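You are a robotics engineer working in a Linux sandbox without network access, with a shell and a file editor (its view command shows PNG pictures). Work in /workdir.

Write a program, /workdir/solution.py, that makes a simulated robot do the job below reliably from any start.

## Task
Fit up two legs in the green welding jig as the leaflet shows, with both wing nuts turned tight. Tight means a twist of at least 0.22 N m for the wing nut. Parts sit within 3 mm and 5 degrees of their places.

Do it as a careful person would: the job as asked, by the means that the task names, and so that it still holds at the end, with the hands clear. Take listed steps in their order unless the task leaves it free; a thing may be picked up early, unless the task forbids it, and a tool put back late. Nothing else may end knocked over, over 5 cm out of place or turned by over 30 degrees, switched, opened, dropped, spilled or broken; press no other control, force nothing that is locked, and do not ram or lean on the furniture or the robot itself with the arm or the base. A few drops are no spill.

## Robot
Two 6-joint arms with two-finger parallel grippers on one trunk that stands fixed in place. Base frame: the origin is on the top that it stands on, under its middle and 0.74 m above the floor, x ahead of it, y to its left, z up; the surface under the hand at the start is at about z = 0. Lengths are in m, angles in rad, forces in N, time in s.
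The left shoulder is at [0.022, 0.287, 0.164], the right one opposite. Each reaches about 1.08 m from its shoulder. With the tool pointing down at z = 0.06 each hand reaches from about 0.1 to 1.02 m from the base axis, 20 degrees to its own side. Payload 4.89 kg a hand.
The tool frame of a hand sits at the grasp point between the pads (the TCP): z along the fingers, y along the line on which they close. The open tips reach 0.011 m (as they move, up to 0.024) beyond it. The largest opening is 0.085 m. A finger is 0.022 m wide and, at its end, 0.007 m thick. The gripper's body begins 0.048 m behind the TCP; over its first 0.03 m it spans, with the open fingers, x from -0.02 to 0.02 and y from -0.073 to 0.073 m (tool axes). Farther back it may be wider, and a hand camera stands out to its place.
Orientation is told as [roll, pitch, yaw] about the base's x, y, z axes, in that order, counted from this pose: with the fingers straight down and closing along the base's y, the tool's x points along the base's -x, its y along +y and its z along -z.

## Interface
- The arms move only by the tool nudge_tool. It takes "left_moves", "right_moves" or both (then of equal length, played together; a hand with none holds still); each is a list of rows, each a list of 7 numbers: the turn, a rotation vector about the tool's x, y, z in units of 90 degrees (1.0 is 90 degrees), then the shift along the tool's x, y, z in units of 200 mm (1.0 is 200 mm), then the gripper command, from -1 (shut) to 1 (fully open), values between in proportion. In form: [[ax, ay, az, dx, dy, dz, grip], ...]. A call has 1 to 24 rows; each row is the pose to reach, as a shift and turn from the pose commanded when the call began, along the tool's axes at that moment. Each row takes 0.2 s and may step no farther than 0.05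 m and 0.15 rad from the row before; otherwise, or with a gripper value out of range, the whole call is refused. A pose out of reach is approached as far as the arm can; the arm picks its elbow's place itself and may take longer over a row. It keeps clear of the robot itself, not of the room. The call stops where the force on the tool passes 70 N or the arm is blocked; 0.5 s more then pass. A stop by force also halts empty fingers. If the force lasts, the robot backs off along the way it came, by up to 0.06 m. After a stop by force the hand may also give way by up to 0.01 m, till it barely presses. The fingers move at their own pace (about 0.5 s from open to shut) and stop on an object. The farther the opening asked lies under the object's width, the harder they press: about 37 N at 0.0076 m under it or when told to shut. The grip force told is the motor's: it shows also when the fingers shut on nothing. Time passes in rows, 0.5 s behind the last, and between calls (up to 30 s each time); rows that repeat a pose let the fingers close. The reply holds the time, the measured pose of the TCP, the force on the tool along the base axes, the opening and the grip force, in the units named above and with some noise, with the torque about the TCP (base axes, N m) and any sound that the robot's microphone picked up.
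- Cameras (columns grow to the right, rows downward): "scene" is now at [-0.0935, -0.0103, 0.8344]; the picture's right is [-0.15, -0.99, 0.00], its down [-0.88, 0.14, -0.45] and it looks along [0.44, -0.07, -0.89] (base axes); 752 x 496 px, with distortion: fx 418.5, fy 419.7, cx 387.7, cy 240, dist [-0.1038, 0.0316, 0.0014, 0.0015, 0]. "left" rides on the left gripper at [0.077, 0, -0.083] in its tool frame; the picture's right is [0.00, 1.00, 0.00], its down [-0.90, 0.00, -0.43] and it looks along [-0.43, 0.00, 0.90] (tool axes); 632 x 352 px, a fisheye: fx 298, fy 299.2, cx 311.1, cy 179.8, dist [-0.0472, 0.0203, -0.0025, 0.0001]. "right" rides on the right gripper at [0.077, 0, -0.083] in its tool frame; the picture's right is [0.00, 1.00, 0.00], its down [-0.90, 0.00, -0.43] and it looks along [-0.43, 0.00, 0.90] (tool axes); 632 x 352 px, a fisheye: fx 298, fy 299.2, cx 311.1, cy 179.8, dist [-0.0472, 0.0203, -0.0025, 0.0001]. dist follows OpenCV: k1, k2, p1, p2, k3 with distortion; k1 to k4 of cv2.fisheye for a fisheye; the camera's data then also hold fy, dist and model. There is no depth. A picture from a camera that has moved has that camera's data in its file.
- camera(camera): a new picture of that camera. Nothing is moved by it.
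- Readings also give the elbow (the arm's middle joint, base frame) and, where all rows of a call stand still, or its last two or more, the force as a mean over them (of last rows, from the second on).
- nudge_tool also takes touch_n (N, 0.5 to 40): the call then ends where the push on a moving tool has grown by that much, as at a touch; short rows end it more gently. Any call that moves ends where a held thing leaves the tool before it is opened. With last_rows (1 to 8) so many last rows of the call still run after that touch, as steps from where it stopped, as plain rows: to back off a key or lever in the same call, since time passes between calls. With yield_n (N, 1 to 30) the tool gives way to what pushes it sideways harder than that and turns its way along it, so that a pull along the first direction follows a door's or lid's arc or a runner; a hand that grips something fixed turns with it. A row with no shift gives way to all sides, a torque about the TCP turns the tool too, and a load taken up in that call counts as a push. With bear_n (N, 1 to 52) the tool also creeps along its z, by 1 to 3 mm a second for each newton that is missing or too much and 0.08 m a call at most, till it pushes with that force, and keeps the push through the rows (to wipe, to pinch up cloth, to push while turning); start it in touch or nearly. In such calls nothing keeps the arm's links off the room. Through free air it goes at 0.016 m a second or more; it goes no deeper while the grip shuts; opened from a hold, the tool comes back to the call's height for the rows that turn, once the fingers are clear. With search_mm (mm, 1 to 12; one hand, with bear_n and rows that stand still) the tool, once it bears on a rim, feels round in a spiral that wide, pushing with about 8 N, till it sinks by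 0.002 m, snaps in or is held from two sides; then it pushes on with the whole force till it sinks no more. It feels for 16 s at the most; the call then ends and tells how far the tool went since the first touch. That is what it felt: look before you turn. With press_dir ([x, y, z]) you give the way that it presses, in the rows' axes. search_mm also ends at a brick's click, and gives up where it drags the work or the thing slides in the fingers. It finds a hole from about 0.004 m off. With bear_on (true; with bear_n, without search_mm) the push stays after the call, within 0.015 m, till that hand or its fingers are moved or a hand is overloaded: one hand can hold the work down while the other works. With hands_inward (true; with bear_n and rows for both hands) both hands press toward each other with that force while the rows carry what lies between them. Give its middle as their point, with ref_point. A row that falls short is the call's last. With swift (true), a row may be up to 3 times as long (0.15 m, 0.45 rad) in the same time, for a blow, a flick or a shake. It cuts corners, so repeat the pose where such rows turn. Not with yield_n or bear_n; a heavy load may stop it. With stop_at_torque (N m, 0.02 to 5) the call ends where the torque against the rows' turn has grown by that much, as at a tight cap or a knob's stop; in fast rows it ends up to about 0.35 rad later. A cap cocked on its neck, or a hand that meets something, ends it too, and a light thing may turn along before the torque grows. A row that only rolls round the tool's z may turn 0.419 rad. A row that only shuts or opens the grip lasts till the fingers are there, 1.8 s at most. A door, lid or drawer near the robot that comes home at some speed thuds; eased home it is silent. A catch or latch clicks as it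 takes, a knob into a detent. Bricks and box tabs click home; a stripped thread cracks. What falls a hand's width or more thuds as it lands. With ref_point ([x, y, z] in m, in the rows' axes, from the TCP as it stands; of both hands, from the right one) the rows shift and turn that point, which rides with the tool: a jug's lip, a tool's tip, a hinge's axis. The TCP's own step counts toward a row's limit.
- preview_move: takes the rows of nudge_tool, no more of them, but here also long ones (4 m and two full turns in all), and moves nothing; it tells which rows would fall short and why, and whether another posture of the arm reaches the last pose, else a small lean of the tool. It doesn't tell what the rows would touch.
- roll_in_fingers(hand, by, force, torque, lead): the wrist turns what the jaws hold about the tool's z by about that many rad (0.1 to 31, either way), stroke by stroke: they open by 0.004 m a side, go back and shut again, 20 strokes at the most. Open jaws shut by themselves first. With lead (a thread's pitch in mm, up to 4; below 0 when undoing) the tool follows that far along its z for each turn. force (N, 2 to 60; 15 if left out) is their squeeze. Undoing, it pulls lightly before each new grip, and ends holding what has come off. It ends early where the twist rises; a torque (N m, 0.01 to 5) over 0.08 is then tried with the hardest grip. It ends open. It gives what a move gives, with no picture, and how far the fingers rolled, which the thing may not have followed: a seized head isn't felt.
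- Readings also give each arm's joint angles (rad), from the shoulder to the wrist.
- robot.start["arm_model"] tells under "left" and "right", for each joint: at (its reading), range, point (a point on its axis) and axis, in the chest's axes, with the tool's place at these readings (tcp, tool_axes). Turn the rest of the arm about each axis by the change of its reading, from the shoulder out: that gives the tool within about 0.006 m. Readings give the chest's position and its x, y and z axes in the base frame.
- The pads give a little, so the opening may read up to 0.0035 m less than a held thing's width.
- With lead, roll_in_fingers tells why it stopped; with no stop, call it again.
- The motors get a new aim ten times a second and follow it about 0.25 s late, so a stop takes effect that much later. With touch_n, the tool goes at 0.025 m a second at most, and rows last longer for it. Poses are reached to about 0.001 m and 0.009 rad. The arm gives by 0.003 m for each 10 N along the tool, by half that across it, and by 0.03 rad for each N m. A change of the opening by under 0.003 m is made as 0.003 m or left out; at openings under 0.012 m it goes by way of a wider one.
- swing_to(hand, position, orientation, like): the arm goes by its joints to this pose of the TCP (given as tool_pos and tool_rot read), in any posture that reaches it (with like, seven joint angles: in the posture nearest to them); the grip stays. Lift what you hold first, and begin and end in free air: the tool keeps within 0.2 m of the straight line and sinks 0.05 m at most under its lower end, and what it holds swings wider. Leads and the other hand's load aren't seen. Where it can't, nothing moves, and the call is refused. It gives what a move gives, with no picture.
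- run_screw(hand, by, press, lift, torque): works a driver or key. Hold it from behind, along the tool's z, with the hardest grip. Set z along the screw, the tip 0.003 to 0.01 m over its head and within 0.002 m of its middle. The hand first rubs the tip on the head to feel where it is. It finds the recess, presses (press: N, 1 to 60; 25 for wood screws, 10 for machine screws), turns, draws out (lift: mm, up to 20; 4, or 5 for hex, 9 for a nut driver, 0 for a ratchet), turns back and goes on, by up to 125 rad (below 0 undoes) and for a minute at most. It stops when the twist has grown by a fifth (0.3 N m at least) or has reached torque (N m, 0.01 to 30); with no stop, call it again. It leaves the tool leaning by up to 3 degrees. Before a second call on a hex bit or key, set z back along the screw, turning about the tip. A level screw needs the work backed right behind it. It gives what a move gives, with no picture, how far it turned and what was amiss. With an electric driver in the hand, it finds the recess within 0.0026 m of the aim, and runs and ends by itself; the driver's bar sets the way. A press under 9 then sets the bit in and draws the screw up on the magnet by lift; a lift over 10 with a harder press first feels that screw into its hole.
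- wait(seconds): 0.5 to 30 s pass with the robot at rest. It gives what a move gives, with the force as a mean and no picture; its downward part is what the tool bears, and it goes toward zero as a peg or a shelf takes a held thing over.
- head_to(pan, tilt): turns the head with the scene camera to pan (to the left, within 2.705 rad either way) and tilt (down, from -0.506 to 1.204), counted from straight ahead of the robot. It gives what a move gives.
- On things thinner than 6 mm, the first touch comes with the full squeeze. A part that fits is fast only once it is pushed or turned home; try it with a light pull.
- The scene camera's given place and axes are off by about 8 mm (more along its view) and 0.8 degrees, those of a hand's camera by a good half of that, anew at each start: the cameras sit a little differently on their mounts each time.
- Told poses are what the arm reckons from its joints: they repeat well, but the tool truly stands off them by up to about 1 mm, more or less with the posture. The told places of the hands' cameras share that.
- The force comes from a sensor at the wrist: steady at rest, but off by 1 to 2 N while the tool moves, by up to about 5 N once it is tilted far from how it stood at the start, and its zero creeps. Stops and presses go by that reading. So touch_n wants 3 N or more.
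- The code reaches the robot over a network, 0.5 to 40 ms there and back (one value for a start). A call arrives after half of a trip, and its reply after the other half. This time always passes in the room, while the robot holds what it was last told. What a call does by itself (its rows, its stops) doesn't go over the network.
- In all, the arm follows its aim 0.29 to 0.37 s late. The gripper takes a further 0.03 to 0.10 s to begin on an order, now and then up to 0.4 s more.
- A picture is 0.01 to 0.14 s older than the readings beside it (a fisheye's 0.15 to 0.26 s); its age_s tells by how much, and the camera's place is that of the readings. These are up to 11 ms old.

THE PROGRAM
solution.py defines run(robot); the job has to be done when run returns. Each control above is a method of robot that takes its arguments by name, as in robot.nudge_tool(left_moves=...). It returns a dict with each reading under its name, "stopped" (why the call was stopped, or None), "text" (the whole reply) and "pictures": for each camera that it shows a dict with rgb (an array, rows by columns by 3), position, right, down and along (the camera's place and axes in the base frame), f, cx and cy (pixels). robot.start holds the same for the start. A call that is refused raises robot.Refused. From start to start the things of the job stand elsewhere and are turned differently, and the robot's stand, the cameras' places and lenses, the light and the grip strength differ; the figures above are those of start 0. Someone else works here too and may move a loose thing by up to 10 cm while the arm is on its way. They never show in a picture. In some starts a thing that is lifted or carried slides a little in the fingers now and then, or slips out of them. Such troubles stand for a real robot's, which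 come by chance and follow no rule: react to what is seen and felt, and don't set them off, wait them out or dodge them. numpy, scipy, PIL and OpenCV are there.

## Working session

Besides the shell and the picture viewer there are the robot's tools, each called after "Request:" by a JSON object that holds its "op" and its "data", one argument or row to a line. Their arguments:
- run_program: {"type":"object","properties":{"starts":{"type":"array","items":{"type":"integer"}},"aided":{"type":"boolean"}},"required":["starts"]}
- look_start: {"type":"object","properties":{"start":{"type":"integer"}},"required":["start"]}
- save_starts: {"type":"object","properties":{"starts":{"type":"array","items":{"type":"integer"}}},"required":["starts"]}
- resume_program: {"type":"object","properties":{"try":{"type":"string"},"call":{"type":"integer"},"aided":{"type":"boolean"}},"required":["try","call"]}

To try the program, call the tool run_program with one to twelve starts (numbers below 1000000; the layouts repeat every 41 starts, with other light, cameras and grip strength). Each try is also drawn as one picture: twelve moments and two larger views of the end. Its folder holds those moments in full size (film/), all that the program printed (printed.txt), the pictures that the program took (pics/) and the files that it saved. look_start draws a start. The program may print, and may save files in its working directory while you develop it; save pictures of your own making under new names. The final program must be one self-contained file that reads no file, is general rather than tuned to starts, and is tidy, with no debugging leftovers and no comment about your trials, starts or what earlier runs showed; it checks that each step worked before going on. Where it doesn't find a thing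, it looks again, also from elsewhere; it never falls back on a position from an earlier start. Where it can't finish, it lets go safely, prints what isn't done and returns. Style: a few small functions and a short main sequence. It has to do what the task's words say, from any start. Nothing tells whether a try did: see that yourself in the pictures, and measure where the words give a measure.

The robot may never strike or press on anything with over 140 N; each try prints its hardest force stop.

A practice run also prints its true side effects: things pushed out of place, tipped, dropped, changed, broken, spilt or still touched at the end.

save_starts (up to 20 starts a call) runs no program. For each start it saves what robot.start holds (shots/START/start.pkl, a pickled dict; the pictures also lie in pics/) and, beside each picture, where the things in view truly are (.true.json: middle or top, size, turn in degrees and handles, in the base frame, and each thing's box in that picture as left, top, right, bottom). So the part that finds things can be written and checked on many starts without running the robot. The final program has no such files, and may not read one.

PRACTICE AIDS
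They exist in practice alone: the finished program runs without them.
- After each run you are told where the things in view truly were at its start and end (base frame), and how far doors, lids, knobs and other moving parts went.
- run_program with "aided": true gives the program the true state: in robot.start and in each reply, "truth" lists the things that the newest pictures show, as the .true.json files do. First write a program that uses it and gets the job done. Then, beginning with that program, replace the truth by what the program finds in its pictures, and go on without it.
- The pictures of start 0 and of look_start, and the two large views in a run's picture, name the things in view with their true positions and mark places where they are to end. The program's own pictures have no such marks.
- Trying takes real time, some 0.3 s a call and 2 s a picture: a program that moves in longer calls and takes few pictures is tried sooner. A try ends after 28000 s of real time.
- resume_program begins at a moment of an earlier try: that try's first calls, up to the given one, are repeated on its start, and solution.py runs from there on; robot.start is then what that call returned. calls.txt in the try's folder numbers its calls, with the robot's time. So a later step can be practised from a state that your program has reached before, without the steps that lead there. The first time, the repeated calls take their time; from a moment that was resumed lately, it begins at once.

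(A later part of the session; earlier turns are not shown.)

```bash
cd /workdir && grep -v '^#\|^FOUND' runs/013_start8/dev.txt | cut -c1-170 | sed -n 27,50p; grep -n -B9 -m1 TROUBLE runs/013_start8/dev.txt | cut -c1-400
```

```text
TRUTH placed [-0.7  0.   0. ] 0.0 90 [0.024, 0.04]
MOVE short bar right 0 0.94 [0.2885 0.3852 0.    ] None [-0.  0. -1.]
MEASURE short bar 0.91 0.98 [-0.2294 -0.0946  0.0114 -0.4584] [ 0.0437 -1.0566  0.      0.      0.     -0.4584]
TRUTH gripped [-0.6  0.2 -0. ] -106.0 90 [0.0, 0.016]
TRUTH hover [-0.7 -0.5 -1.9] -90.0 90 [0.064, 0.081]
LOWER [ 0.4885  0.8302 -2.5    -0.0011 -5.0014 -0.4525] [ 0.2 -0.1 -1.3]
SEARCH [-0.4118  2.5301 -2.3    16.9999  0.0558  6.7326] [ 0.6  1.1 -0.3]
SEARCH [  0.3883   1.9302  -1.6     26.1217   8.6406 -27.5678] [ 3.3 14.   2.7]
TROUBLE short bar it did not go home
MOVE short bar left 0 0.36 [0.2359 0.2454 0.    ] [0.38 0.56 0.  ] [-0.2554 -0.0422 -0.9659]
MEASURE short bar 0.9 0.93 [ 0.4626 -0.0223 -0.0014 -2.0183] [ 0.4626 -0.0223  0.      0.      0.     -2.0183]
TRUTH gripped [-1.4 -0.5  0.1] -81.0 90 [0.0, 0.016]
TRUTH hover [-0.4  0.2 -0.1] -135.0 90 [0.068, 0.084]
SET [ 0.1741 -0.4243 -0.2535 -1.9495 -3.0002  0.1848]
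MOVE short bar left 0 0.14 [0.38 0.56 0.  ] None [ 0. -0. -1.]
MEASURE short bar 0.91 0.96 [-0.4309 -0.1214  0.003   1.8336] [-1.138   0.5857  0.      0.      0.      1.8336]
TRUTH gripped [ 0.4 -0.2 -0. ] -135.0 90 [0.0, 0.016]
TRUTH hover [ 0.2 -0.1 -0.1] 90.0 90 [0.065, 0.081]
LOWER [ -0.1832   0.1489 -16.0997   1.9984  -0.0002  -0.7807] [ 0.9 -0.7 -0.8]
SEARCH [ -3.2819   0.3526 -15.5935  -3.0186   6.9819  12.4151] [ 1.5 -2.   3.3]
SEARCH [  1.2231   3.2472 -14.8025   2.0018   5.9988  -1.7867] [-0.5  1.   6.1]
TROUBLE short bar it did not go home
TROUBLE short bar none was found
211-#167 camera {'camera': 'right'}
212-TRUTH hover [-0.7 -0.5 -1.9] -90.0 90 [0.064, 0.081]
213-#168 t295.9 nudge r 14 {'touch_n': 10} [0.3321, -0.0394, 0.0553] [0.0, -0.002, -3.142] F [-0.1, -3.8, 1.4] T [-0.17, 0.1, 0.05] gap 0.016 44.3
214-#169 t297.0 nudge r 4 {'touch_n': 4} [0.3321, -0.0394, 0.0554] [0.0, -0.005, -3.141] F [0.2, -0.1, -1.3] T [-0.04, 0.0, 0.03] gap 0.016 44.4 stopped in row 3 (right hand): the force on the tool changed by as much as was asked; the commanded pose now lies on the row's line, as far along as the tool got
215-LOWER [ 0.4885  0.8302 -2.5    -0.0011 -5.0014 -0.4525] [ 0.2 -0.1 -1.3]
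216-#170 t302.3 nudge r 2 {'bear_n': 10, 'search_mm': 3} [0.3312, -0.0411, 0.0552] [-0.017, 0.0, 3.135] F [0.6, 1.1, -0.3] T [-0.03, 0.13, -0.01] gap 0.016 44.0 the right tool went since the first touch: [-0.0008, -0.0017, -0.0001] stopped in row 2 (right hand): it sank and bears again, or is held from two sides; the commanded pose is now the measured one
217-SEARCH [-0.4118  2.5301 -2.3    16.9999  0.0558  6.7326] [ 0.6  1.1 -0.3]
218-#171 t319.6 nudge r 2 {'bear_n': 10, 'search_mm': 5} [0.332, -0.0405, 0.0545] [-0.026, 0.009, -3.114] F [3.3, 14.0, 2.7] T [0.33, 0.15, -0.61] gap 0.0163 44.0 the right tool went since the first touch: [0.0007, 0.0004, -0.0007]
219-SEARCH [  0.3883   1.9302  -1.6     26.1217   8.6406 -27.5678] [ 3.3 14.   2.7]
220:TROUBLE short bar it did not go home
```

```bash
cd /workdir && ls && wc -l src/* dev/*
```

```text
__pycache__
build.sh
dev
pics
runs
shots
solution.py
src
start0
tmp
   53 src/a_geo.py
  151 src/b_vis.py
  140 src/c_arm.py
  105 src/d_model.py
  146 src/e_cell.py
  130 src/f_plan.py
  164 src/g_act.py
   23 dev/base.py
   47 dev/e1.py
   25 dev/e2.py
   11 dev/e3.py
   24 dev/e4.py
   21 dev/hook.py
 1040 total
```

```bash
cd /workdir && cat src/a_geo.py src/b_vis.py src/c_arm.py
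```

```text
"""Fit up two legs in the welding jig: plates, short bars, bridges, wing nuts, long bars."""
import functools
import itertools
from dataclasses import dataclass, replace

import cv2
import numpy as np
from numpy import pi
from numpy.linalg import inv, norm
from scipy.ndimage import map_coordinates
from scipy.optimize import least_squares
from scipy.spatial.distance import cdist
from scipy.spatial.transform import Rotation

MM = 0.001


class Trouble(Exception):
    """A step did not work out."""


# ---------------------------------------------------------------- poses (4 x 4 matrices)

def pose(x=0.0, y=0.0, z=0.0, rx=0.0, ry=0.0, rz=0.0):
    """A shift, and a turn given as a rotation vector."""
    T = np.eye(4)
    T[:3, :3], T[:3, 3] = Rotation.from_rotvec([rx, ry, rz]).as_matrix(), (x, y, z)
    return T


def vector(T):
    """The six numbers that pose() would make T from."""
    return np.r_[T[:3, 3], Rotation.from_matrix(T[:3, :3]).as_rotvec()]


def apply(T, points):
    return np.asarray(points) @ T[:3, :3].T + T[:3, 3]


def heading(T):
    """Which way the frame's y axis points, as a turn about the vertical."""
    return np.arctan2(-T[0, 1], T[1, 1])


def apart(A, B):
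    return norm(A[:2, 3] - B[:2, 3])


def raised(T, height):
    return pose(z=height) @ T


DOWN = pose(ry=pi)


# ---------------------------------------------------------------- pictures

GREY, GREEN, RED, WARM = range(4)


class View:
    """A picture with its camera. `error` is how the camera truly sits on its mount; `balls` hide what is behind."""

    def __init__(self, picture, error=np.eye(4), balls=np.zeros((0, 4))):
        self.told = pose(*picture["position"])
        axes = np.transpose([picture["right"], picture["down"], picture["along"]])
        self.told[:3, :3] = Rotation.from_matrix(axes).as_matrix()
        self.pose, self.lens = self.told @ error, picture
        r, g, b = cv2.split(cv2.GaussianBlur(picture["rgb"].astype(np.float32), (0, 0), 0.7))
        light = cv2.GaussianBlur((r + g + b) / 3, (0, 0), 20) + 20
        self.layers = [layer / light for layer in ((r + g + b) / 3, 2 * g - r - b, r - g, r - b)]
        self.clear = np.ones(r.shape, np.uint8)
        if picture["model"] == "fisheye":
            self.clear = cv2.circle(self.clear * 0, (round(picture["cx"]), round(picture["cy"])), 305, 1, -1)
        centres = apply(inv(self.pose), balls[:, :3])
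        for spot, size in zip(self.pixels(centres), picture["f"] * balls[:, 3] / norm(centres, axis=1)):
            cv2.circle(self.clear, (round(spot[0]), round(spot[1])), round(size) + 3, 0, -1)
        self.clear[:3] = self.clear[-3:] = self.clear[:, :3] = self.clear[:, -3:] = 0

    def pixels(self, points):
        """Columns and rows of points that are given in the camera's frame."""
        x, y, z = np.moveaxis(points, -1, 0)
        k = self.lens["dist"]
        if self.lens["model"] == "fisheye":
            r = np.hypot(x, y) + 1e-9
            angle = np.minimum(np.arctan2(r, z), 1.4)
            scale = angle * np.polyval([*k[3::-1], 1], angle ** 2) / r
            u, v = x * scale, y * scale
        else:
            x, y = x / z, y / z
            r2 = x * x + y * y
            scale = np.polyval([k[4], k[1], k[0], 1], r2)
            u = x * scale + 2 * k[2] * x * y + k[3] * (r2 + 2 * x * x)
            v = y * scale + 2 * k[3] * x * y + k[2] * (r2 + 2 * y * y)
        return np.stack([u * self.lens["f"] + self.lens["cx"], v * self.lens["fy"] + self.lens["cy"]], -1)

    def shows(self, pixels):
        column, row = np.moveaxis(np.clip(pixels, 0, np.array(self.clear.shape[::-1]) - 1).astype(int), -1, 0)
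        return self.clear[row, column] > 0

    def slopes(self, layer, xs, ys, height):
        """The edges of a layer as seen from above, for things at this height, and how well each spot is seen."""
        x, y = np.meshgrid(xs, ys, indexing="ij")
        points = apply(inv(self.pose), np.stack([x, y, np.full_like(x, height)], -1))
        pixels = self.pixels(points)
        flat = cv2.remap(self.layers[layer], pixels.astype(np.float32), None, cv2.INTER_LINEAR)
        slope = np.stack([cv2.Sobel(flat, -1, 0, 1), cv2.Sobel(flat, -1, 1, 0)]) / 8
        steep = (self.pose[2, 3] - height) / norm(points, axis=-1)
        return slope / (norm(slope, axis=0) + 0.03), cv2.erode(self.shows(pixels).astype(np.uint8), None) * steep ** 6


def outline(corners, layer, facing=0, spacing=3.0, sign=1, closed=True):
    """Edge points along a flat polygon (mm), as rows: point, way along, way out, layer, sign, facing.

    The layer is higher inside the polygon (lower with sign -1). With facing 1 a point counts only from
    a camera on the outer side of its edge, with -1 only from the inner side.
    """
    corners, rows = np.array(corners, float), []
    normal = np.cross(corners, np.roll(corners, -1, 0)).sum(0)
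    for a, b in list(zip(corners, np.roll(corners, -1, 0)))[:None if closed else -1]:
        along, count = (b - a) / norm(b - a), max(1, round(norm(b - a) / spacing) - 1)
        out = np.cross(along, normal / norm(normal))
        rows += [[*(a + (b - a) * (k + 1) / (count + 1)) * MM, *along, *out, layer, sign, facing] for k in range(count)]
    return np.array(rows)


def rectangle(x0, x1, y0, y1, z):
    return [(x0, y0, z), (x1, y0, z), (x1, y1, z), (x0, y1, z)]


def circle(radius, z, x=0, y=0):
    return [(x + radius * np.cos(a), y + radius * np.sin(a), z) for a in np.arange(12) * pi / 6]


def moved(T, edges):
    return np.c_[apply(T, edges[:, :3]), edges[:, 3:6] @ T[:3, :3].T, edges[:, 6:9] @ T[:3, :3].T, edges[:, 9:]]


def nearby_edges(view, edges, reach):
    """For model edges in the camera's frame: where the picture's edges lie, their normals and strengths."""
    points = edges[:, :3]
    at = view.pixels(points)
    along = view.pixels(points + edges[:, 3:6] * 1e-4) - at
    along /= norm(along, axis=1, keepdims=True) + 1e-12
    out = along[:, ::-1] * (1, -1)
    out *= np.sign(((view.pixels(points + edges[:, 6:9] * 1e-4) - at) * out).sum(1))[:, None]
    steps = np.arange(-reach - 1, reach + 1.1, 0.25)
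    profile = np.zeros((len(edges), len(steps)))
    for layer, slide in itertools.product(np.unique(edges[:, 9]), (-1, 0, 1)):
        use = edges[:, 9] == layer
        spots = (at + slide * along)[use, None] + out[use, None] * steps[:, None]
        profile[use] += map_coordinates(view.layers[int(layer)], [spots[..., 1], spots[..., 0]], order=1) / 3
    drop = (profile[:, :-6] - profile[:, 6:]) * edges[:, 10:11]
    best = (drop * (1 - 0.5 * (steps[3:-3] / (reach + 1)) ** 2)).argmax(1)
    strength = drop[np.arange(len(edges)), best] * (best > 0) * (best < drop.shape[1] - 1)
    counts = view.shows(at) & (edges[:, 11] * (points * edges[:, 6:9]).sum(1) <= 0)
    return counts, at + out * steps[best + 3, None], out, np.clip(strength / 0.08 - 0.3, 0, 1) * counts


def fit_edges(views, edges, place, spread, reaches=(6, 3, 2)):
    """Find the numbers n, each within about `spread` of 0, for which place(n, view) lays a model
    on the pictures' edges. Returns them with the share of the model that the pictures bear out."""
    def misses(n, found):
        return [((view.pixels(apply(place(n * spread, view), edges[:, :3])) - at) * out).sum(1) * weight
                for view, (_, at, out, weight) in zip(views, found)]

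    def cost(n, found):
        miss = np.concatenate(misses(n, found))
        return np.r_[miss / (1 + (miss / (0.2 * reach)) ** 2) ** 0.4, n]

    n = np.zeros(len(spread))
    for reach in reaches:
        found = [nearby_edges(view, moved(place(n * spread, view), edges), reach) for view in views]
        n = least_squares(cost, n, args=(found,), max_nfev=12).x
    good = sum((f[3] * (abs(miss) < f[3])).sum() for f, miss in zip(found, misses(n, found)))
    return n * spread, good / max(sum(f[0].sum() for f in found), len(edges) / 3)


def refine(view, edges, T, spread, reaches=(6, 3, 2)):
    """Adjust the pose T of a model to a picture, by about `spread` along and about its own axes."""
    n, support = fit_edges([view], edges, lambda n, v: inv(v.pose) @ T @ pose(*n), np.array(spread), reaches)
    return T @ pose(*n), support


def detect(views, edges, turns, area, cell=2 * MM, most=6):
    """The best matches of a model that rests on the table in area (x0, x1, y0, y1): [(score, pose)]."""
    margin = int(np.hypot(edges[:, 0], edges[:, 1]).max() / cell) + 2
    xs, ys = (np.arange(a - margin * cell, b + margin * cell, cell) for a, b in (area[:2], area[2:]))
    slopes, heights = {}, np.round(edges[:, 2], 3)
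    for layer, height in set(zip(edges[:, 9], heights)):
        seen = [view.slopes(int(layer), xs, ys, height) for view in views]
        mean = sum(slope * weight for slope, weight in seen) / (sum(weight for _, weight in seen) + 0.005)
        slopes[layer, height] = mean.astype(np.float32)
    rows, columns = len(xs) - 2 * margin, len(ys) - 2 * margin
    scores = np.zeros((len(turns), rows, columns), np.float32)
    for score, turn in zip(scores, turns):
        for edge, height in zip(moved(pose(rz=turn), edges), heights):
            i, j = margin + np.round(edge[:2] / cell).astype(int)
            for slope, weight in zip(slopes[edge[9], height], -edge[6:8] * edge[10] / len(edges)):
                cv2.scaleAdd(slope[i:i + rows, j:j + columns], weight, score, score)
    best = scores.max(0)
    peaks = np.argwhere((best == cv2.dilate(best, np.ones((11, 11)))) & (best > 0.2))
    return sorted(((best[i, j], pose(xs[i + margin], ys[j + margin], rz=turns[scores[:, i, j].argmax()]))
                   for i, j in peaks), key=lambda match: -match[0])[:most]


# ---------------------------------------------------------------- the arms

JOINT_LOW = np.array([-2.9, -1.6, 0.1, -1.1, 0.35, -2.98])
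JOINT_HIGH = np.array([2.9, 1.9, 2.75, 4.7, 2.8, 2.98])
MAX_GAP = 0.0853
EMPTY = np.zeros((0, 4))


def finger_reach(gap):
    """How far the finger tips stand beyond the TCP at this opening."""
    return np.sqrt(0.0575 ** 2 - (gap / 2 - 0.00565) ** 2) - 0.033


def rod(a, b, radius, count):
    """Balls (x, y, z, radius) in a row from a to b."""
    return np.c_[np.linspace(a, b, count), np.full(count, radius)]


def placed(T, balls):
    return np.c_[apply(T, balls[:, :3]), balls[:, 3]]


@functools.cache
def hand_balls(gap):
    """The gripper with its camera, in the tool frame."""
    tip, balls = finger_reach(gap), []
    for side in (1, -1):
        for out, back, wide, radius in ((3.5, 3.5, 7.5, 3.5), (6.5, 13, 5, 6.5), (6.5, 26, 5, 6.5),
                                        (8, 46, 11, 8), (22, 50, 8, 9)):
            y, z = side * (gap / 2 + out * MM), tip - back * MM
            balls.append(rod((-wide * MM, y, z), (wide * MM, y, z), radius * MM, 3))
        balls.append(rod((0, side * (gap / 2 + 0.026), tip - 0.062), (0, side * 0.053, -0.07), 0.018, 2))
    balls += [rod((0, -0.02, -0.07), (0, 0.02, -0.07), 0.025, 2), rod((0, 0, -0.115), (0, 0, -0.2), 0.042, 3),
              rod((-0.042, 0, -0.098), (0.08, 0, -0.096), 0.025, 4)]
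    return np.vstack(balls)


def posture(side, T):
    """Joint angles and link balls of an arm (side 1 is left, -1 right) with its tool at T."""
    base, up = np.array([0.06, 0.42, 0.164]), np.array([0, 0, 1.0])
    mirror = np.array([1, side, 1])
    x, z = T[:3, 0] * mirror, T[:3, 2] * mirror
    wrist = T[:3, 3] * mirror - 0.242 * z
    dx, dy, _ = wrist - base
    swing = np.arctan2(dy, dx) + np.arcsin(min(1, 0.134 / np.hypot(dx, dy)))
    ahead, across = np.array([np.cos(swing), np.sin(swing), 0]), np.array([-np.sin(swing), np.cos(swing), 0])
    neck = np.cross(z, across) / (norm(np.cross(z, across)) + 1e-9)
    knuckle = wrist - 0.1 * neck + 0.134 * across
    out, high = (knuckle - base) @ ahead, (knuckle - base) @ up
    bend = np.arccos(np.clip((out ** 2 + high ** 2 - 0.425 ** 2 - 0.392 ** 2) / (2 * 0.425 * 0.392), -1, 1))
    lean = np.arctan2(out, high) - np.arctan2(0.392 * np.sin(bend), 0.425 + 0.392 * np.cos(bend))
    joints = np.array([-swing, lean, bend, lean + bend - np.arctan2(-neck[2], neck @ ahead),
                       np.arccos(-z @ across), np.arctan2(x @ np.cross(z, neck), -x @ neck)])
    elbow = base + 0.425 * (np.sin(lean) * ahead + np.cos(lean) * up)
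    balls = np.vstack([rod(base - 0.14 * up, base + 0.06 * up, 0.092, 4),
                       rod(base - 0.07 * across, base - 0.145 * across, 0.083, 3),
                       rod(base - 0.138 * across, elbow - 0.138 * across, 0.058, 8), rod(elbow, knuckle, 0.052, 8),
                       rod(knuckle - 0.134 * across, wrist, 0.05, 2)])
    balls[:, 1] *= side
    return joints, balls


class Arm:
    """One arm: its readings, and straight moves of its tool."""

    def __init__(self, robot, name):
        self.robot, self.name, self.side = robot, name, 1 if name == "left" else -1
        self.opening, self.lens_error, self.jig, self.load = MAX_GAP, np.eye(4), None, EMPTY
        self.park, self.away = pose(0.42, 0.47 * self.side, 0.37) @ DOWN, True
        self.fixtures, self.blocked = None, []
        self.read(robot.start)
        self.aim = self.tool

    def read(self, reply):
        self.tool = pose(*reply[self.name + "_tool_pos"])
        self.tool[:3, :3] = Rotation.from_euler("xyz", reply[self.name + "_tool_rot"]).as_matrix() @ DOWN[:3, :3]
        self.gap, self.force = reply[self.name + "_finger_gap"], np.array(reply[self.name + "_force"])
        self.torque, self.stopped = np.array(reply[self.name + "_wrist_torque"]), reply["stopped"]

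    def rows(self, poses):
        steps = [vector(inv(self.aim) @ T) for T in poses]
        grip = float(np.clip(2 * self.opening / MAX_GAP - 1, -1, 1))
        return {self.name + "_moves": [[*(s[3:] / (pi / 2)), *(s[:3] / 0.2), grip] for s in steps]}

    def follow(self, poses, **options):
        """Go through closely spaced poses; True if the last was reached."""
        while poses:
            count = 24
            while count > 1 and any(norm(vector(inv(self.aim) @ T)[3:]) > 2.6 for T in poses[:count]):
                count -= 1
            part, poses = poses[:count], poses[count:]
            self.read(self.robot.nudge_tool(**self.rows(part), **options))
            miss = vector(inv(part[-1]) @ self.tool)
            if self.stopped or norm(miss[:3]) > 4 * MM or norm(miss[3:]) > 0.04:
                self.aim = self.tool
                return False
            self.aim = part[-1] @ pose(*miss * (0.3 if norm(miss[:3]) < 1.2 * MM else 0.8))
        return True

    def move(self, goal, step=0.03, spin=0.12, **options):
        return self.follow(between(self.aim, goal, step, spin), **options)

    def grip(self, opening):
        self.opening = opening
        self.read(self.robot.nudge_tool(**self.rows([self.aim] * 2)))

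    def rest(self, seconds=0.5):
        self.read(self.robot.wait(seconds=seconds))

    def look(self):
        self.rest()
        fingers = hand_balls(self.gap)
        return View(self.robot.camera(camera=self.name)["pictures"][self.name], self.lens_error,
                    placed(self.tool, fingers[fingers[:, 2] > -0.075]))


def between(A, B, step=0.03, spin=0.12):
    """Poses along the straight line from A to B, without A."""
    way = vector(inv(A) @ B)
    count = int(max(norm(way[:3]) / step, norm(way[3:]) / spin)) + 1
    return [A @ pose(*way * k / count) for k in range(1, count + 1)]


def swing(side, A, B):
    """Poses from A to B that take the wrist round the arm's base and keep the last joint within its range."""
    def polar(T):
        x, y, _ = T[:3, 3] - 0.242 * T[:3, 2] - (0.06, 0.42 * side, 0)
        angle = np.arctan2(y, x)
        return np.array([np.hypot(x, y), angle, T[2, 3], posture(side, T)[0][5], *(pose(rz=-angle) @ T)[:3, 2]])

    a, b, poses = polar(A), polar(B), []
    count = int(max(norm(vector(inv(A) @ B)[:3]) / 0.036, (abs(b - a)[[1, 3]].sum() + norm((b - a)[4:])) / 0.13)) + 1
    for radius, angle, z, roll, *way in np.linspace(a, b, count + 1)[1:-1]:
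        lean = Rotation.align_vectors([way], [(0, 0, -1)])[0].as_rotvec()
        T = pose(0.06, 0.42 * side, rz=angle) @ pose(radius, 0, 0, *lean) @ DOWN @ pose(z=0.242)
        T[2, 3] = z
        poses.append(T @ pose(rz=side * (posture(side, T)[0][5] - roll)))
    return [*poses, B]
```

```bash
cd /workdir && cat src/d_model.py src/e_cell.py
```

```text
# ---------------------------------------------------------------- the jig and its parts (figures in mm)

def box(x0, x1, y0, y1, z0, z1, turn=np.eye(4)):
    """A box as the pose of its middle and its half sizes."""
    low, high = np.array([x0, y0, z0]) * MM, np.array([x1, y1, z1]) * MM
    return turn @ pose(*(low + high) / 2), (high - low) / 2


def block(length, width, height):
    return box(-length / 2, length / 2, -width / 2, width / 2, 0, height)


def face(length, width, z, layer, spacing):
    return outline(rectangle(-length / 2, length / 2, -width / 2, width / 2, z), layer, spacing=spacing)


def spot(x=0, y=0, z=0, degrees=0):
    return pose(x * MM, y * MM, z * MM, rz=np.radians(degrees))


def jig_edges():
    edges = [outline(rectangle(-77.3, 77.3, -154.8, 154.8, 12), GREEN, -1, 8)]
    for s in (1, -1):
        edges += [outline(rectangle(-13.5, 24.5, 58 * s, 96 * s, 24), RED, -1, 4),
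                  outline(rectangle(-46, -25.2, 31.8 * s, 48.4 * s, 24), RED, 0, 5),
                  outline(rectangle(34.4, 51.1, 107.6 * s, 128.4 * s, 24), RED, 0, 5)]
    return np.vstack(edges)


def wing_edges():
    wing = [(8, 3), (16, 6), (20, 15), (18.6, 21.5), (15.5, 23.3), (12.5, 22), (7.5, 12)]
    return np.vstack([outline([(h - 12, s * r, 10) for r, h in wing], GREY, 0, 2, closed=False) for s in (1, -1)])


def nut_top_edges():
    return np.vstack([outline(circle(8, 11), GREY), outline(circle(4.2, 11), GREY, sign=-1),
                      *(outline(rectangle(-2, 2, 10 * s, 20 * s, 18), GREY, spacing=2) for s in (1, -1))])


@dataclass(eq=False)
class Rest:
    """A way of lying: the thing's pose over its spot on the table, its look, and its equal turns in a full one."""
    pose: np.ndarray
    edges: np.ndarray
    turns: int


@dataclass(eq=False)
class Grip:
    """The point to pinch with y along the closing line, the width there, and how far the tips go beyond it."""
    frame: np.ndarray
    width: float
    bite: float
    places: bool = True


@dataclass(eq=False)
class Kind:
    """A thing's frame is at the middle of its underside as it stands in the jig, and so is its first rest."""
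    name: str
    count: int
    boxes: list
    rests: list
    grips: tuple = ()


@dataclass(eq=False)
class Thing:
    kind: Kind
    rest: Rest
    pose: np.ndarray


UPRIGHT = np.eye(4)
JIG = Kind("jig", 1, [block(155, 310, 12), box(-50, 56, -133, 133, 0, 57)], [Rest(UPRIGHT, jig_edges(), 1)])
LEAFLET = Kind("leaflet", 1, [box(0, 60, -212, 212, 0, 300, pose(ry=0.47)), box(110, 200, -212, 212, 0, 220)],
               [Rest(UPRIGHT, outline([(50, 210, 98), (0, 210, 0), (0, -210, 0), (50, -210, 98)], GREY, 0, 16,
                                      closed=False), 1)])
STAND = Kind("plate stand", 1, [block(150, 60, 8), block(110, 20, 23)], [])
BLOCK = Kind("post block", 1, [block(120, 56, 28)], [Rest(UPRIGHT, face(120, 56, 28, WARM, 6), 2)])
PLATE = Kind("fixing plate", 2, [block(56, 56, 3)],
             [Rest(spot(z=z), face(56, 56, z + 3, GREY, 5), 4) for z in (0, 18)],
             tuple(Grip(spot(z=1.5, degrees=turn), 56 * MM, 4.5 * MM) for turn in (0, 90)))
SHORT_BAR = Kind("short bar", 4, [block(77, 16, 16)], [Rest(UPRIGHT, face(77, 16, 16, GREY, 4), 2)],
                 (*(Grip(spot(x, z=8), 16 * MM, 3.5 * MM, x == 0) for x in (0, 22, -22)),
                  Grip(spot(z=8, degrees=90), 77 * MM, 5 * MM, False)))
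BRIDGE = Kind("clamp bridge", 2, [block(120, 22, 20)], [Rest(UPRIGHT, face(120, 22, 20, RED, 5), 2)],
              tuple(Grip(spot(x, z=16.5), 22 * MM, 4.5 * MM, x == 0) for x in (0, 22, -22, 42, -42)))
NUT = Kind("wing nut", 2, [block(17, 17, 12), box(-3, 3, -20, 20, 3, 23.5)],
           [Rest(UPRIGHT, nut_top_edges(), 2), Rest(spot(-12, z=8.4) @ pose(ry=pi / 2), wing_edges(), 1)],
           (Grip(spot(z=7, degrees=90), 16.8 * MM, 4 * MM), Grip(spot(z=15), 40 * MM, 6 * MM, False),
            Grip(spot(-6.9, z=5.6) @ pose(rx=pi / 2), 11.2 * MM, 1.6 * MM, False),
            *(Grip(spot(y=-3.2 * s, z=11.8) @ pose(rx=-0.7 * s), 35.5 * MM, 6 * MM, False) for s in (1, -1))))
LONG_BAR = Kind("long bar", 2, [block(16, 16, 120)],
                [*(Rest(spot(z=z), face(16, 16, z + 120, GREY, 2.5), 4) for z in (0, 5)),
                 Rest(spot(-60, z=8) @ pose(ry=pi / 2), face(120, 16, 16, GREY, 4), 2)],
                tuple(Grip(spot(z=106, degrees=turn), 16 * MM, 12 * MM) for turn in (0, 90)))

STEPS = [*((PLATE, spot(5.5, 77 * s, 24)) for s in (1, -1)),
         *((SHORT_BAR, place) for s in (1, -1) for place in (spot(-6.7, 40 * s, 24), spot(42.5, 89.2 * s, 24, 90))),
         *((BRIDGE, spot(5.5, 77 * s, 27, 45 * s)) for s in (1, -1)),
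         *((NUT, spot(5.5, 77 * s, 47)) for s in (1, -1)),
         *((LONG_BAR, spot(42.5, 40 * s, 24)) for s in (1, -1))]


# ---------------------------------------------------------------- what is where, and ways through it

MAST = np.vstack([rod((0, 0, 0.02), (0.04, 0, 0.07), 0.058, 2), rod((0, 0, 0.1), (-0.15, 0, 0.75), 0.035, 14)])
OVERVIEWS = [(0.42, 0.3, 0.33, 0), (0.36, 0.3, 0.3, -2.2), (0.3, 0.05, 0.3, -1.57), (0.3, 0, 0.3, 0),
             (0.36, 0.2, 0.3, 1.57), (0.33, 0.15, 0.3, 2.2)]
JIG_VIEWS = [(0, 0.03, 0.18, 1.57), (0, 0, 0.12, 0), (0, -0.03, 0.18, -1.57)]
TABLE = (0, 0.62, -0.62, 0.62)


def ball_gap(a, b):
    return (cdist(a[:, :3], b[:, :3]) - a[:, 3:] - b[:, 3]).min()


class Room:
    """The things on the table as obstacles."""

    def __init__(self, things):
        boxes = [(inv(thing.pose @ T), half) for thing in things for T, half in thing.kind.boxes]
        self.frames = np.reshape([frame for frame, _ in boxes], (-1, 4, 4))
        self.halves = np.reshape([half for _, half in boxes], (-1, 3))

    def gap(self, balls):
        local = balls[:, :3] @ self.frames[:, :3, :3].transpose(0, 2, 1) + self.frames[:, None, :3, 3]
        return (norm(np.maximum(abs(local) - self.halves[:, None], 0), axis=2) - balls[:, 3]).min(initial=1)


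def clearance(arm, T, gap, room, load=EMPTY, margin=0.0):
    """The room to spare round an arm with its tool at T, beyond the least that it needs; below 0 it doesn't fit."""
    joints, links = posture(arm.side, T)
    if (joints < JOINT_LOW).any() or (joints > JOINT_HIGH).any():
        return -1
    hand = hand_balls(round(gap, 3))
    hand = placed(T, np.vstack([hand + np.outer(np.clip(-hand[:, 2] * 0.06, 0.0015, 0.006), (0, 0, 0, 1)), load]))
    moving = np.vstack([hand, links[7:] + (0, 0, 0, 0.012)])
    bulky = moving[moving[:, 3] > 0.015]
    from_robot = min(ball_gap(moving, arm.fixtures), ball_gap(np.vstack([hand, links[-2:]]), links[:15]))
    return min(room.gap(moving) - margin, (bulky[:, 2] - bulky[:, 3]).min(), 0.4 * from_robot)


class Cell:
    """The robot and what it knows of the table."""

    def __init__(self, robot):
        self.robot, self.things, self.fitted = robot, [], []
        self.doubt, self.dice = 0.0, np.random.default_rng(0)
        self.arms = [Arm(robot, "left"), Arm(robot, "right")]
        for arm, other in itertools.permutations(self.arms):
            arm.fixtures = np.vstack([MAST, posture(other.side, other.park)[1], placed(other.park, hand_balls(0))])

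    def room(self, *but):
        return Room([thing for thing in self.things + self.fitted if thing not in but])

    def route(self, arm, A, B, *but):
        """Up, over and down from A to B, no higher than is needed; None if there is no clear way."""
        def clear(poses, margin):
            return all(clearance(arm, T, arm.opening, room, arm.load, margin) > 0 for T in poses)

        def climb(T, height):
            ways = ((0, 0, 1), T[:3, 2] / T[2, 2], (0.6, 0, 1), (2, 0, 1))
            tops = (pose(*np.multiply(way, max(height - T[2, 3], 0))) @ T for way in ways)
            return next((top for top in tops if clear([top], 0.018) and clear(between(T, top), 0)), None)

        room, (low, high) = self.room(*but), sorted((A[2, 3], B[2, 3]))
        for height in np.r_[np.arange(high, 0.45, 0.03), np.arange(high - 0.04, low - 0.04, -0.04)]:
            up, down = climb(A, height), climb(B, height)
            if up is not None and down is not None and clear(over := swing(arm.side, up, down), 0.018):
                return [up, *over, B]
        return None

    def travel(self, arm, goal, *but):
        for other in self.arms:
            if other is not arm and other.away and goal is not arm.park:
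                self.travel(other, other.park)
        way = self.route(arm, arm.aim, goal, *but)
        arm.away = True
        if not way or not arm.follow([T for A, B in zip([arm.aim, *way], way) for T in between(A, B, 0.045, 0.145)]):
            raise Trouble(f"the {arm.name} arm did not get through")
        arm.away = goal is not arm.park

    def view_from(self, arm, goal):
        self.travel(arm, goal)
        return arm.look()

    def overviews(self, arm):
        arm.opening = 0
        return [self.view_from(arm, pose(x, y * arm.side, z, rz=turn * arm.side) @ DOWN) for x, y, z, turn in OVERVIEWS]

    def calibrate(self, arm, views):
        """Find where the jig is by this arm's reckoning, and how its camera sits."""
        edges = JIG.rests[0].edges
        found = [match for view in views
                 for match in detect([view], edges[::2], np.arange(-0.7, 0.71, 0.05), (0.15, 0.5, -0.3, 0.3), 4 * MM)]
        if not found:
            raise Trouble("the jig was not found")
        jig = max(found, key=lambda match: match[0])[1]
        views += [self.view_from(arm, jig @ pose(x, y * arm.side, z, rz=turn * arm.side) @ DOWN)
                  for x, y, z, turn in JIG_VIEWS]
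        n, support = fit_edges(views, edges, lambda n, v: inv(v.told @ pose(*n[:6])) @ jig @ pose(n[6], n[7], rz=n[8]),
                               np.array([0.006] * 3 + [0.015] * 3 + [0.01, 0.01, 0.03]), (16, 8, 4, 2, 2))
        dbg('CAL', arm.name, max(m[0] for m in found), support, n * 1000)
        if support < 0.7:
            raise Trouble("the jig was not seen clearly")
        arm.lens_error, arm.jig = pose(*n[:6]), jig @ pose(n[6], n[7], rz=n[8])
        for view in views:
            view.pose = view.told @ arm.lens_error

    def survey(self):
        """Look over the whole table with both hands and note where the loose things are."""
        views = []
        for arm in self.arms:
            mine = self.overviews(arm)
            if arm.jig is None:
                self.calibrate(arm, mine)
            views += mine
        self.take_stock(views)

    def take_stock(self, views):
        jig = self.arms[0].jig
        things = [Thing(JIG, None, jig), *(thing for thing in self.things if thing.kind is STAND)]
        for kind, least in ((LEAFLET, 0.3), (BLOCK, 0.5)):
            things += find(views, kind, 1, least, [])
        for kind in (PLATE, LONG_BAR, BRIDGE, SHORT_BAR, NUT):
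            things += find(views, kind, kind.count - sum(thing.kind is kind for thing in self.fitted), 0.7, [jig])
        plates = [thing.pose[:2, 3] for thing in things if thing.rest is PLATE.rests[1]]
        if len(plates) == 2:
            x, y = plates[1] - plates[0]
            things = [thing for thing in things if thing.kind is not STAND]
            things.append(Thing(STAND, None, pose(*sum(plates) / 2, rz=np.arctan2(y, x))))
        self.things = things


def find(views, kind, count, least, taken):
    """Up to `count` things of a kind, in whichever way they lie."""
    matches = [(score, rest, T) for rest in kind.rests if count
               for score, T in detect(views, rest.edges, np.arange(0, 2 * pi / rest.turns, 0.1), TABLE)]
    things = []
    for score, rest, T in sorted(matches, key=lambda match: -match[0]):
        in_jig = any((abs(inv(jig) @ T)[:2, 3] < (0.075, 0.15)).all() for jig in taken)
        if score > least and len(things) < count and not in_jig and all(apart(T, t.pose) > 0.02 for t in things):
            n, _ = fit_edges(views, rest.edges, lambda n, v: inv(v.pose) @ T @ pose(n[0], n[1], rz=n[2]),
                             np.array([0.003, 0.003, 0.1]))
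            things.append(Thing(kind, rest, T @ pose(n[0], n[1], rz=n[2]) @ rest.pose))
            dbg('FOUND', kind.name, kind.rests.index(rest), round(score, 2), vector(things[-1].pose)[:3], round(_, 2))
    return things
```

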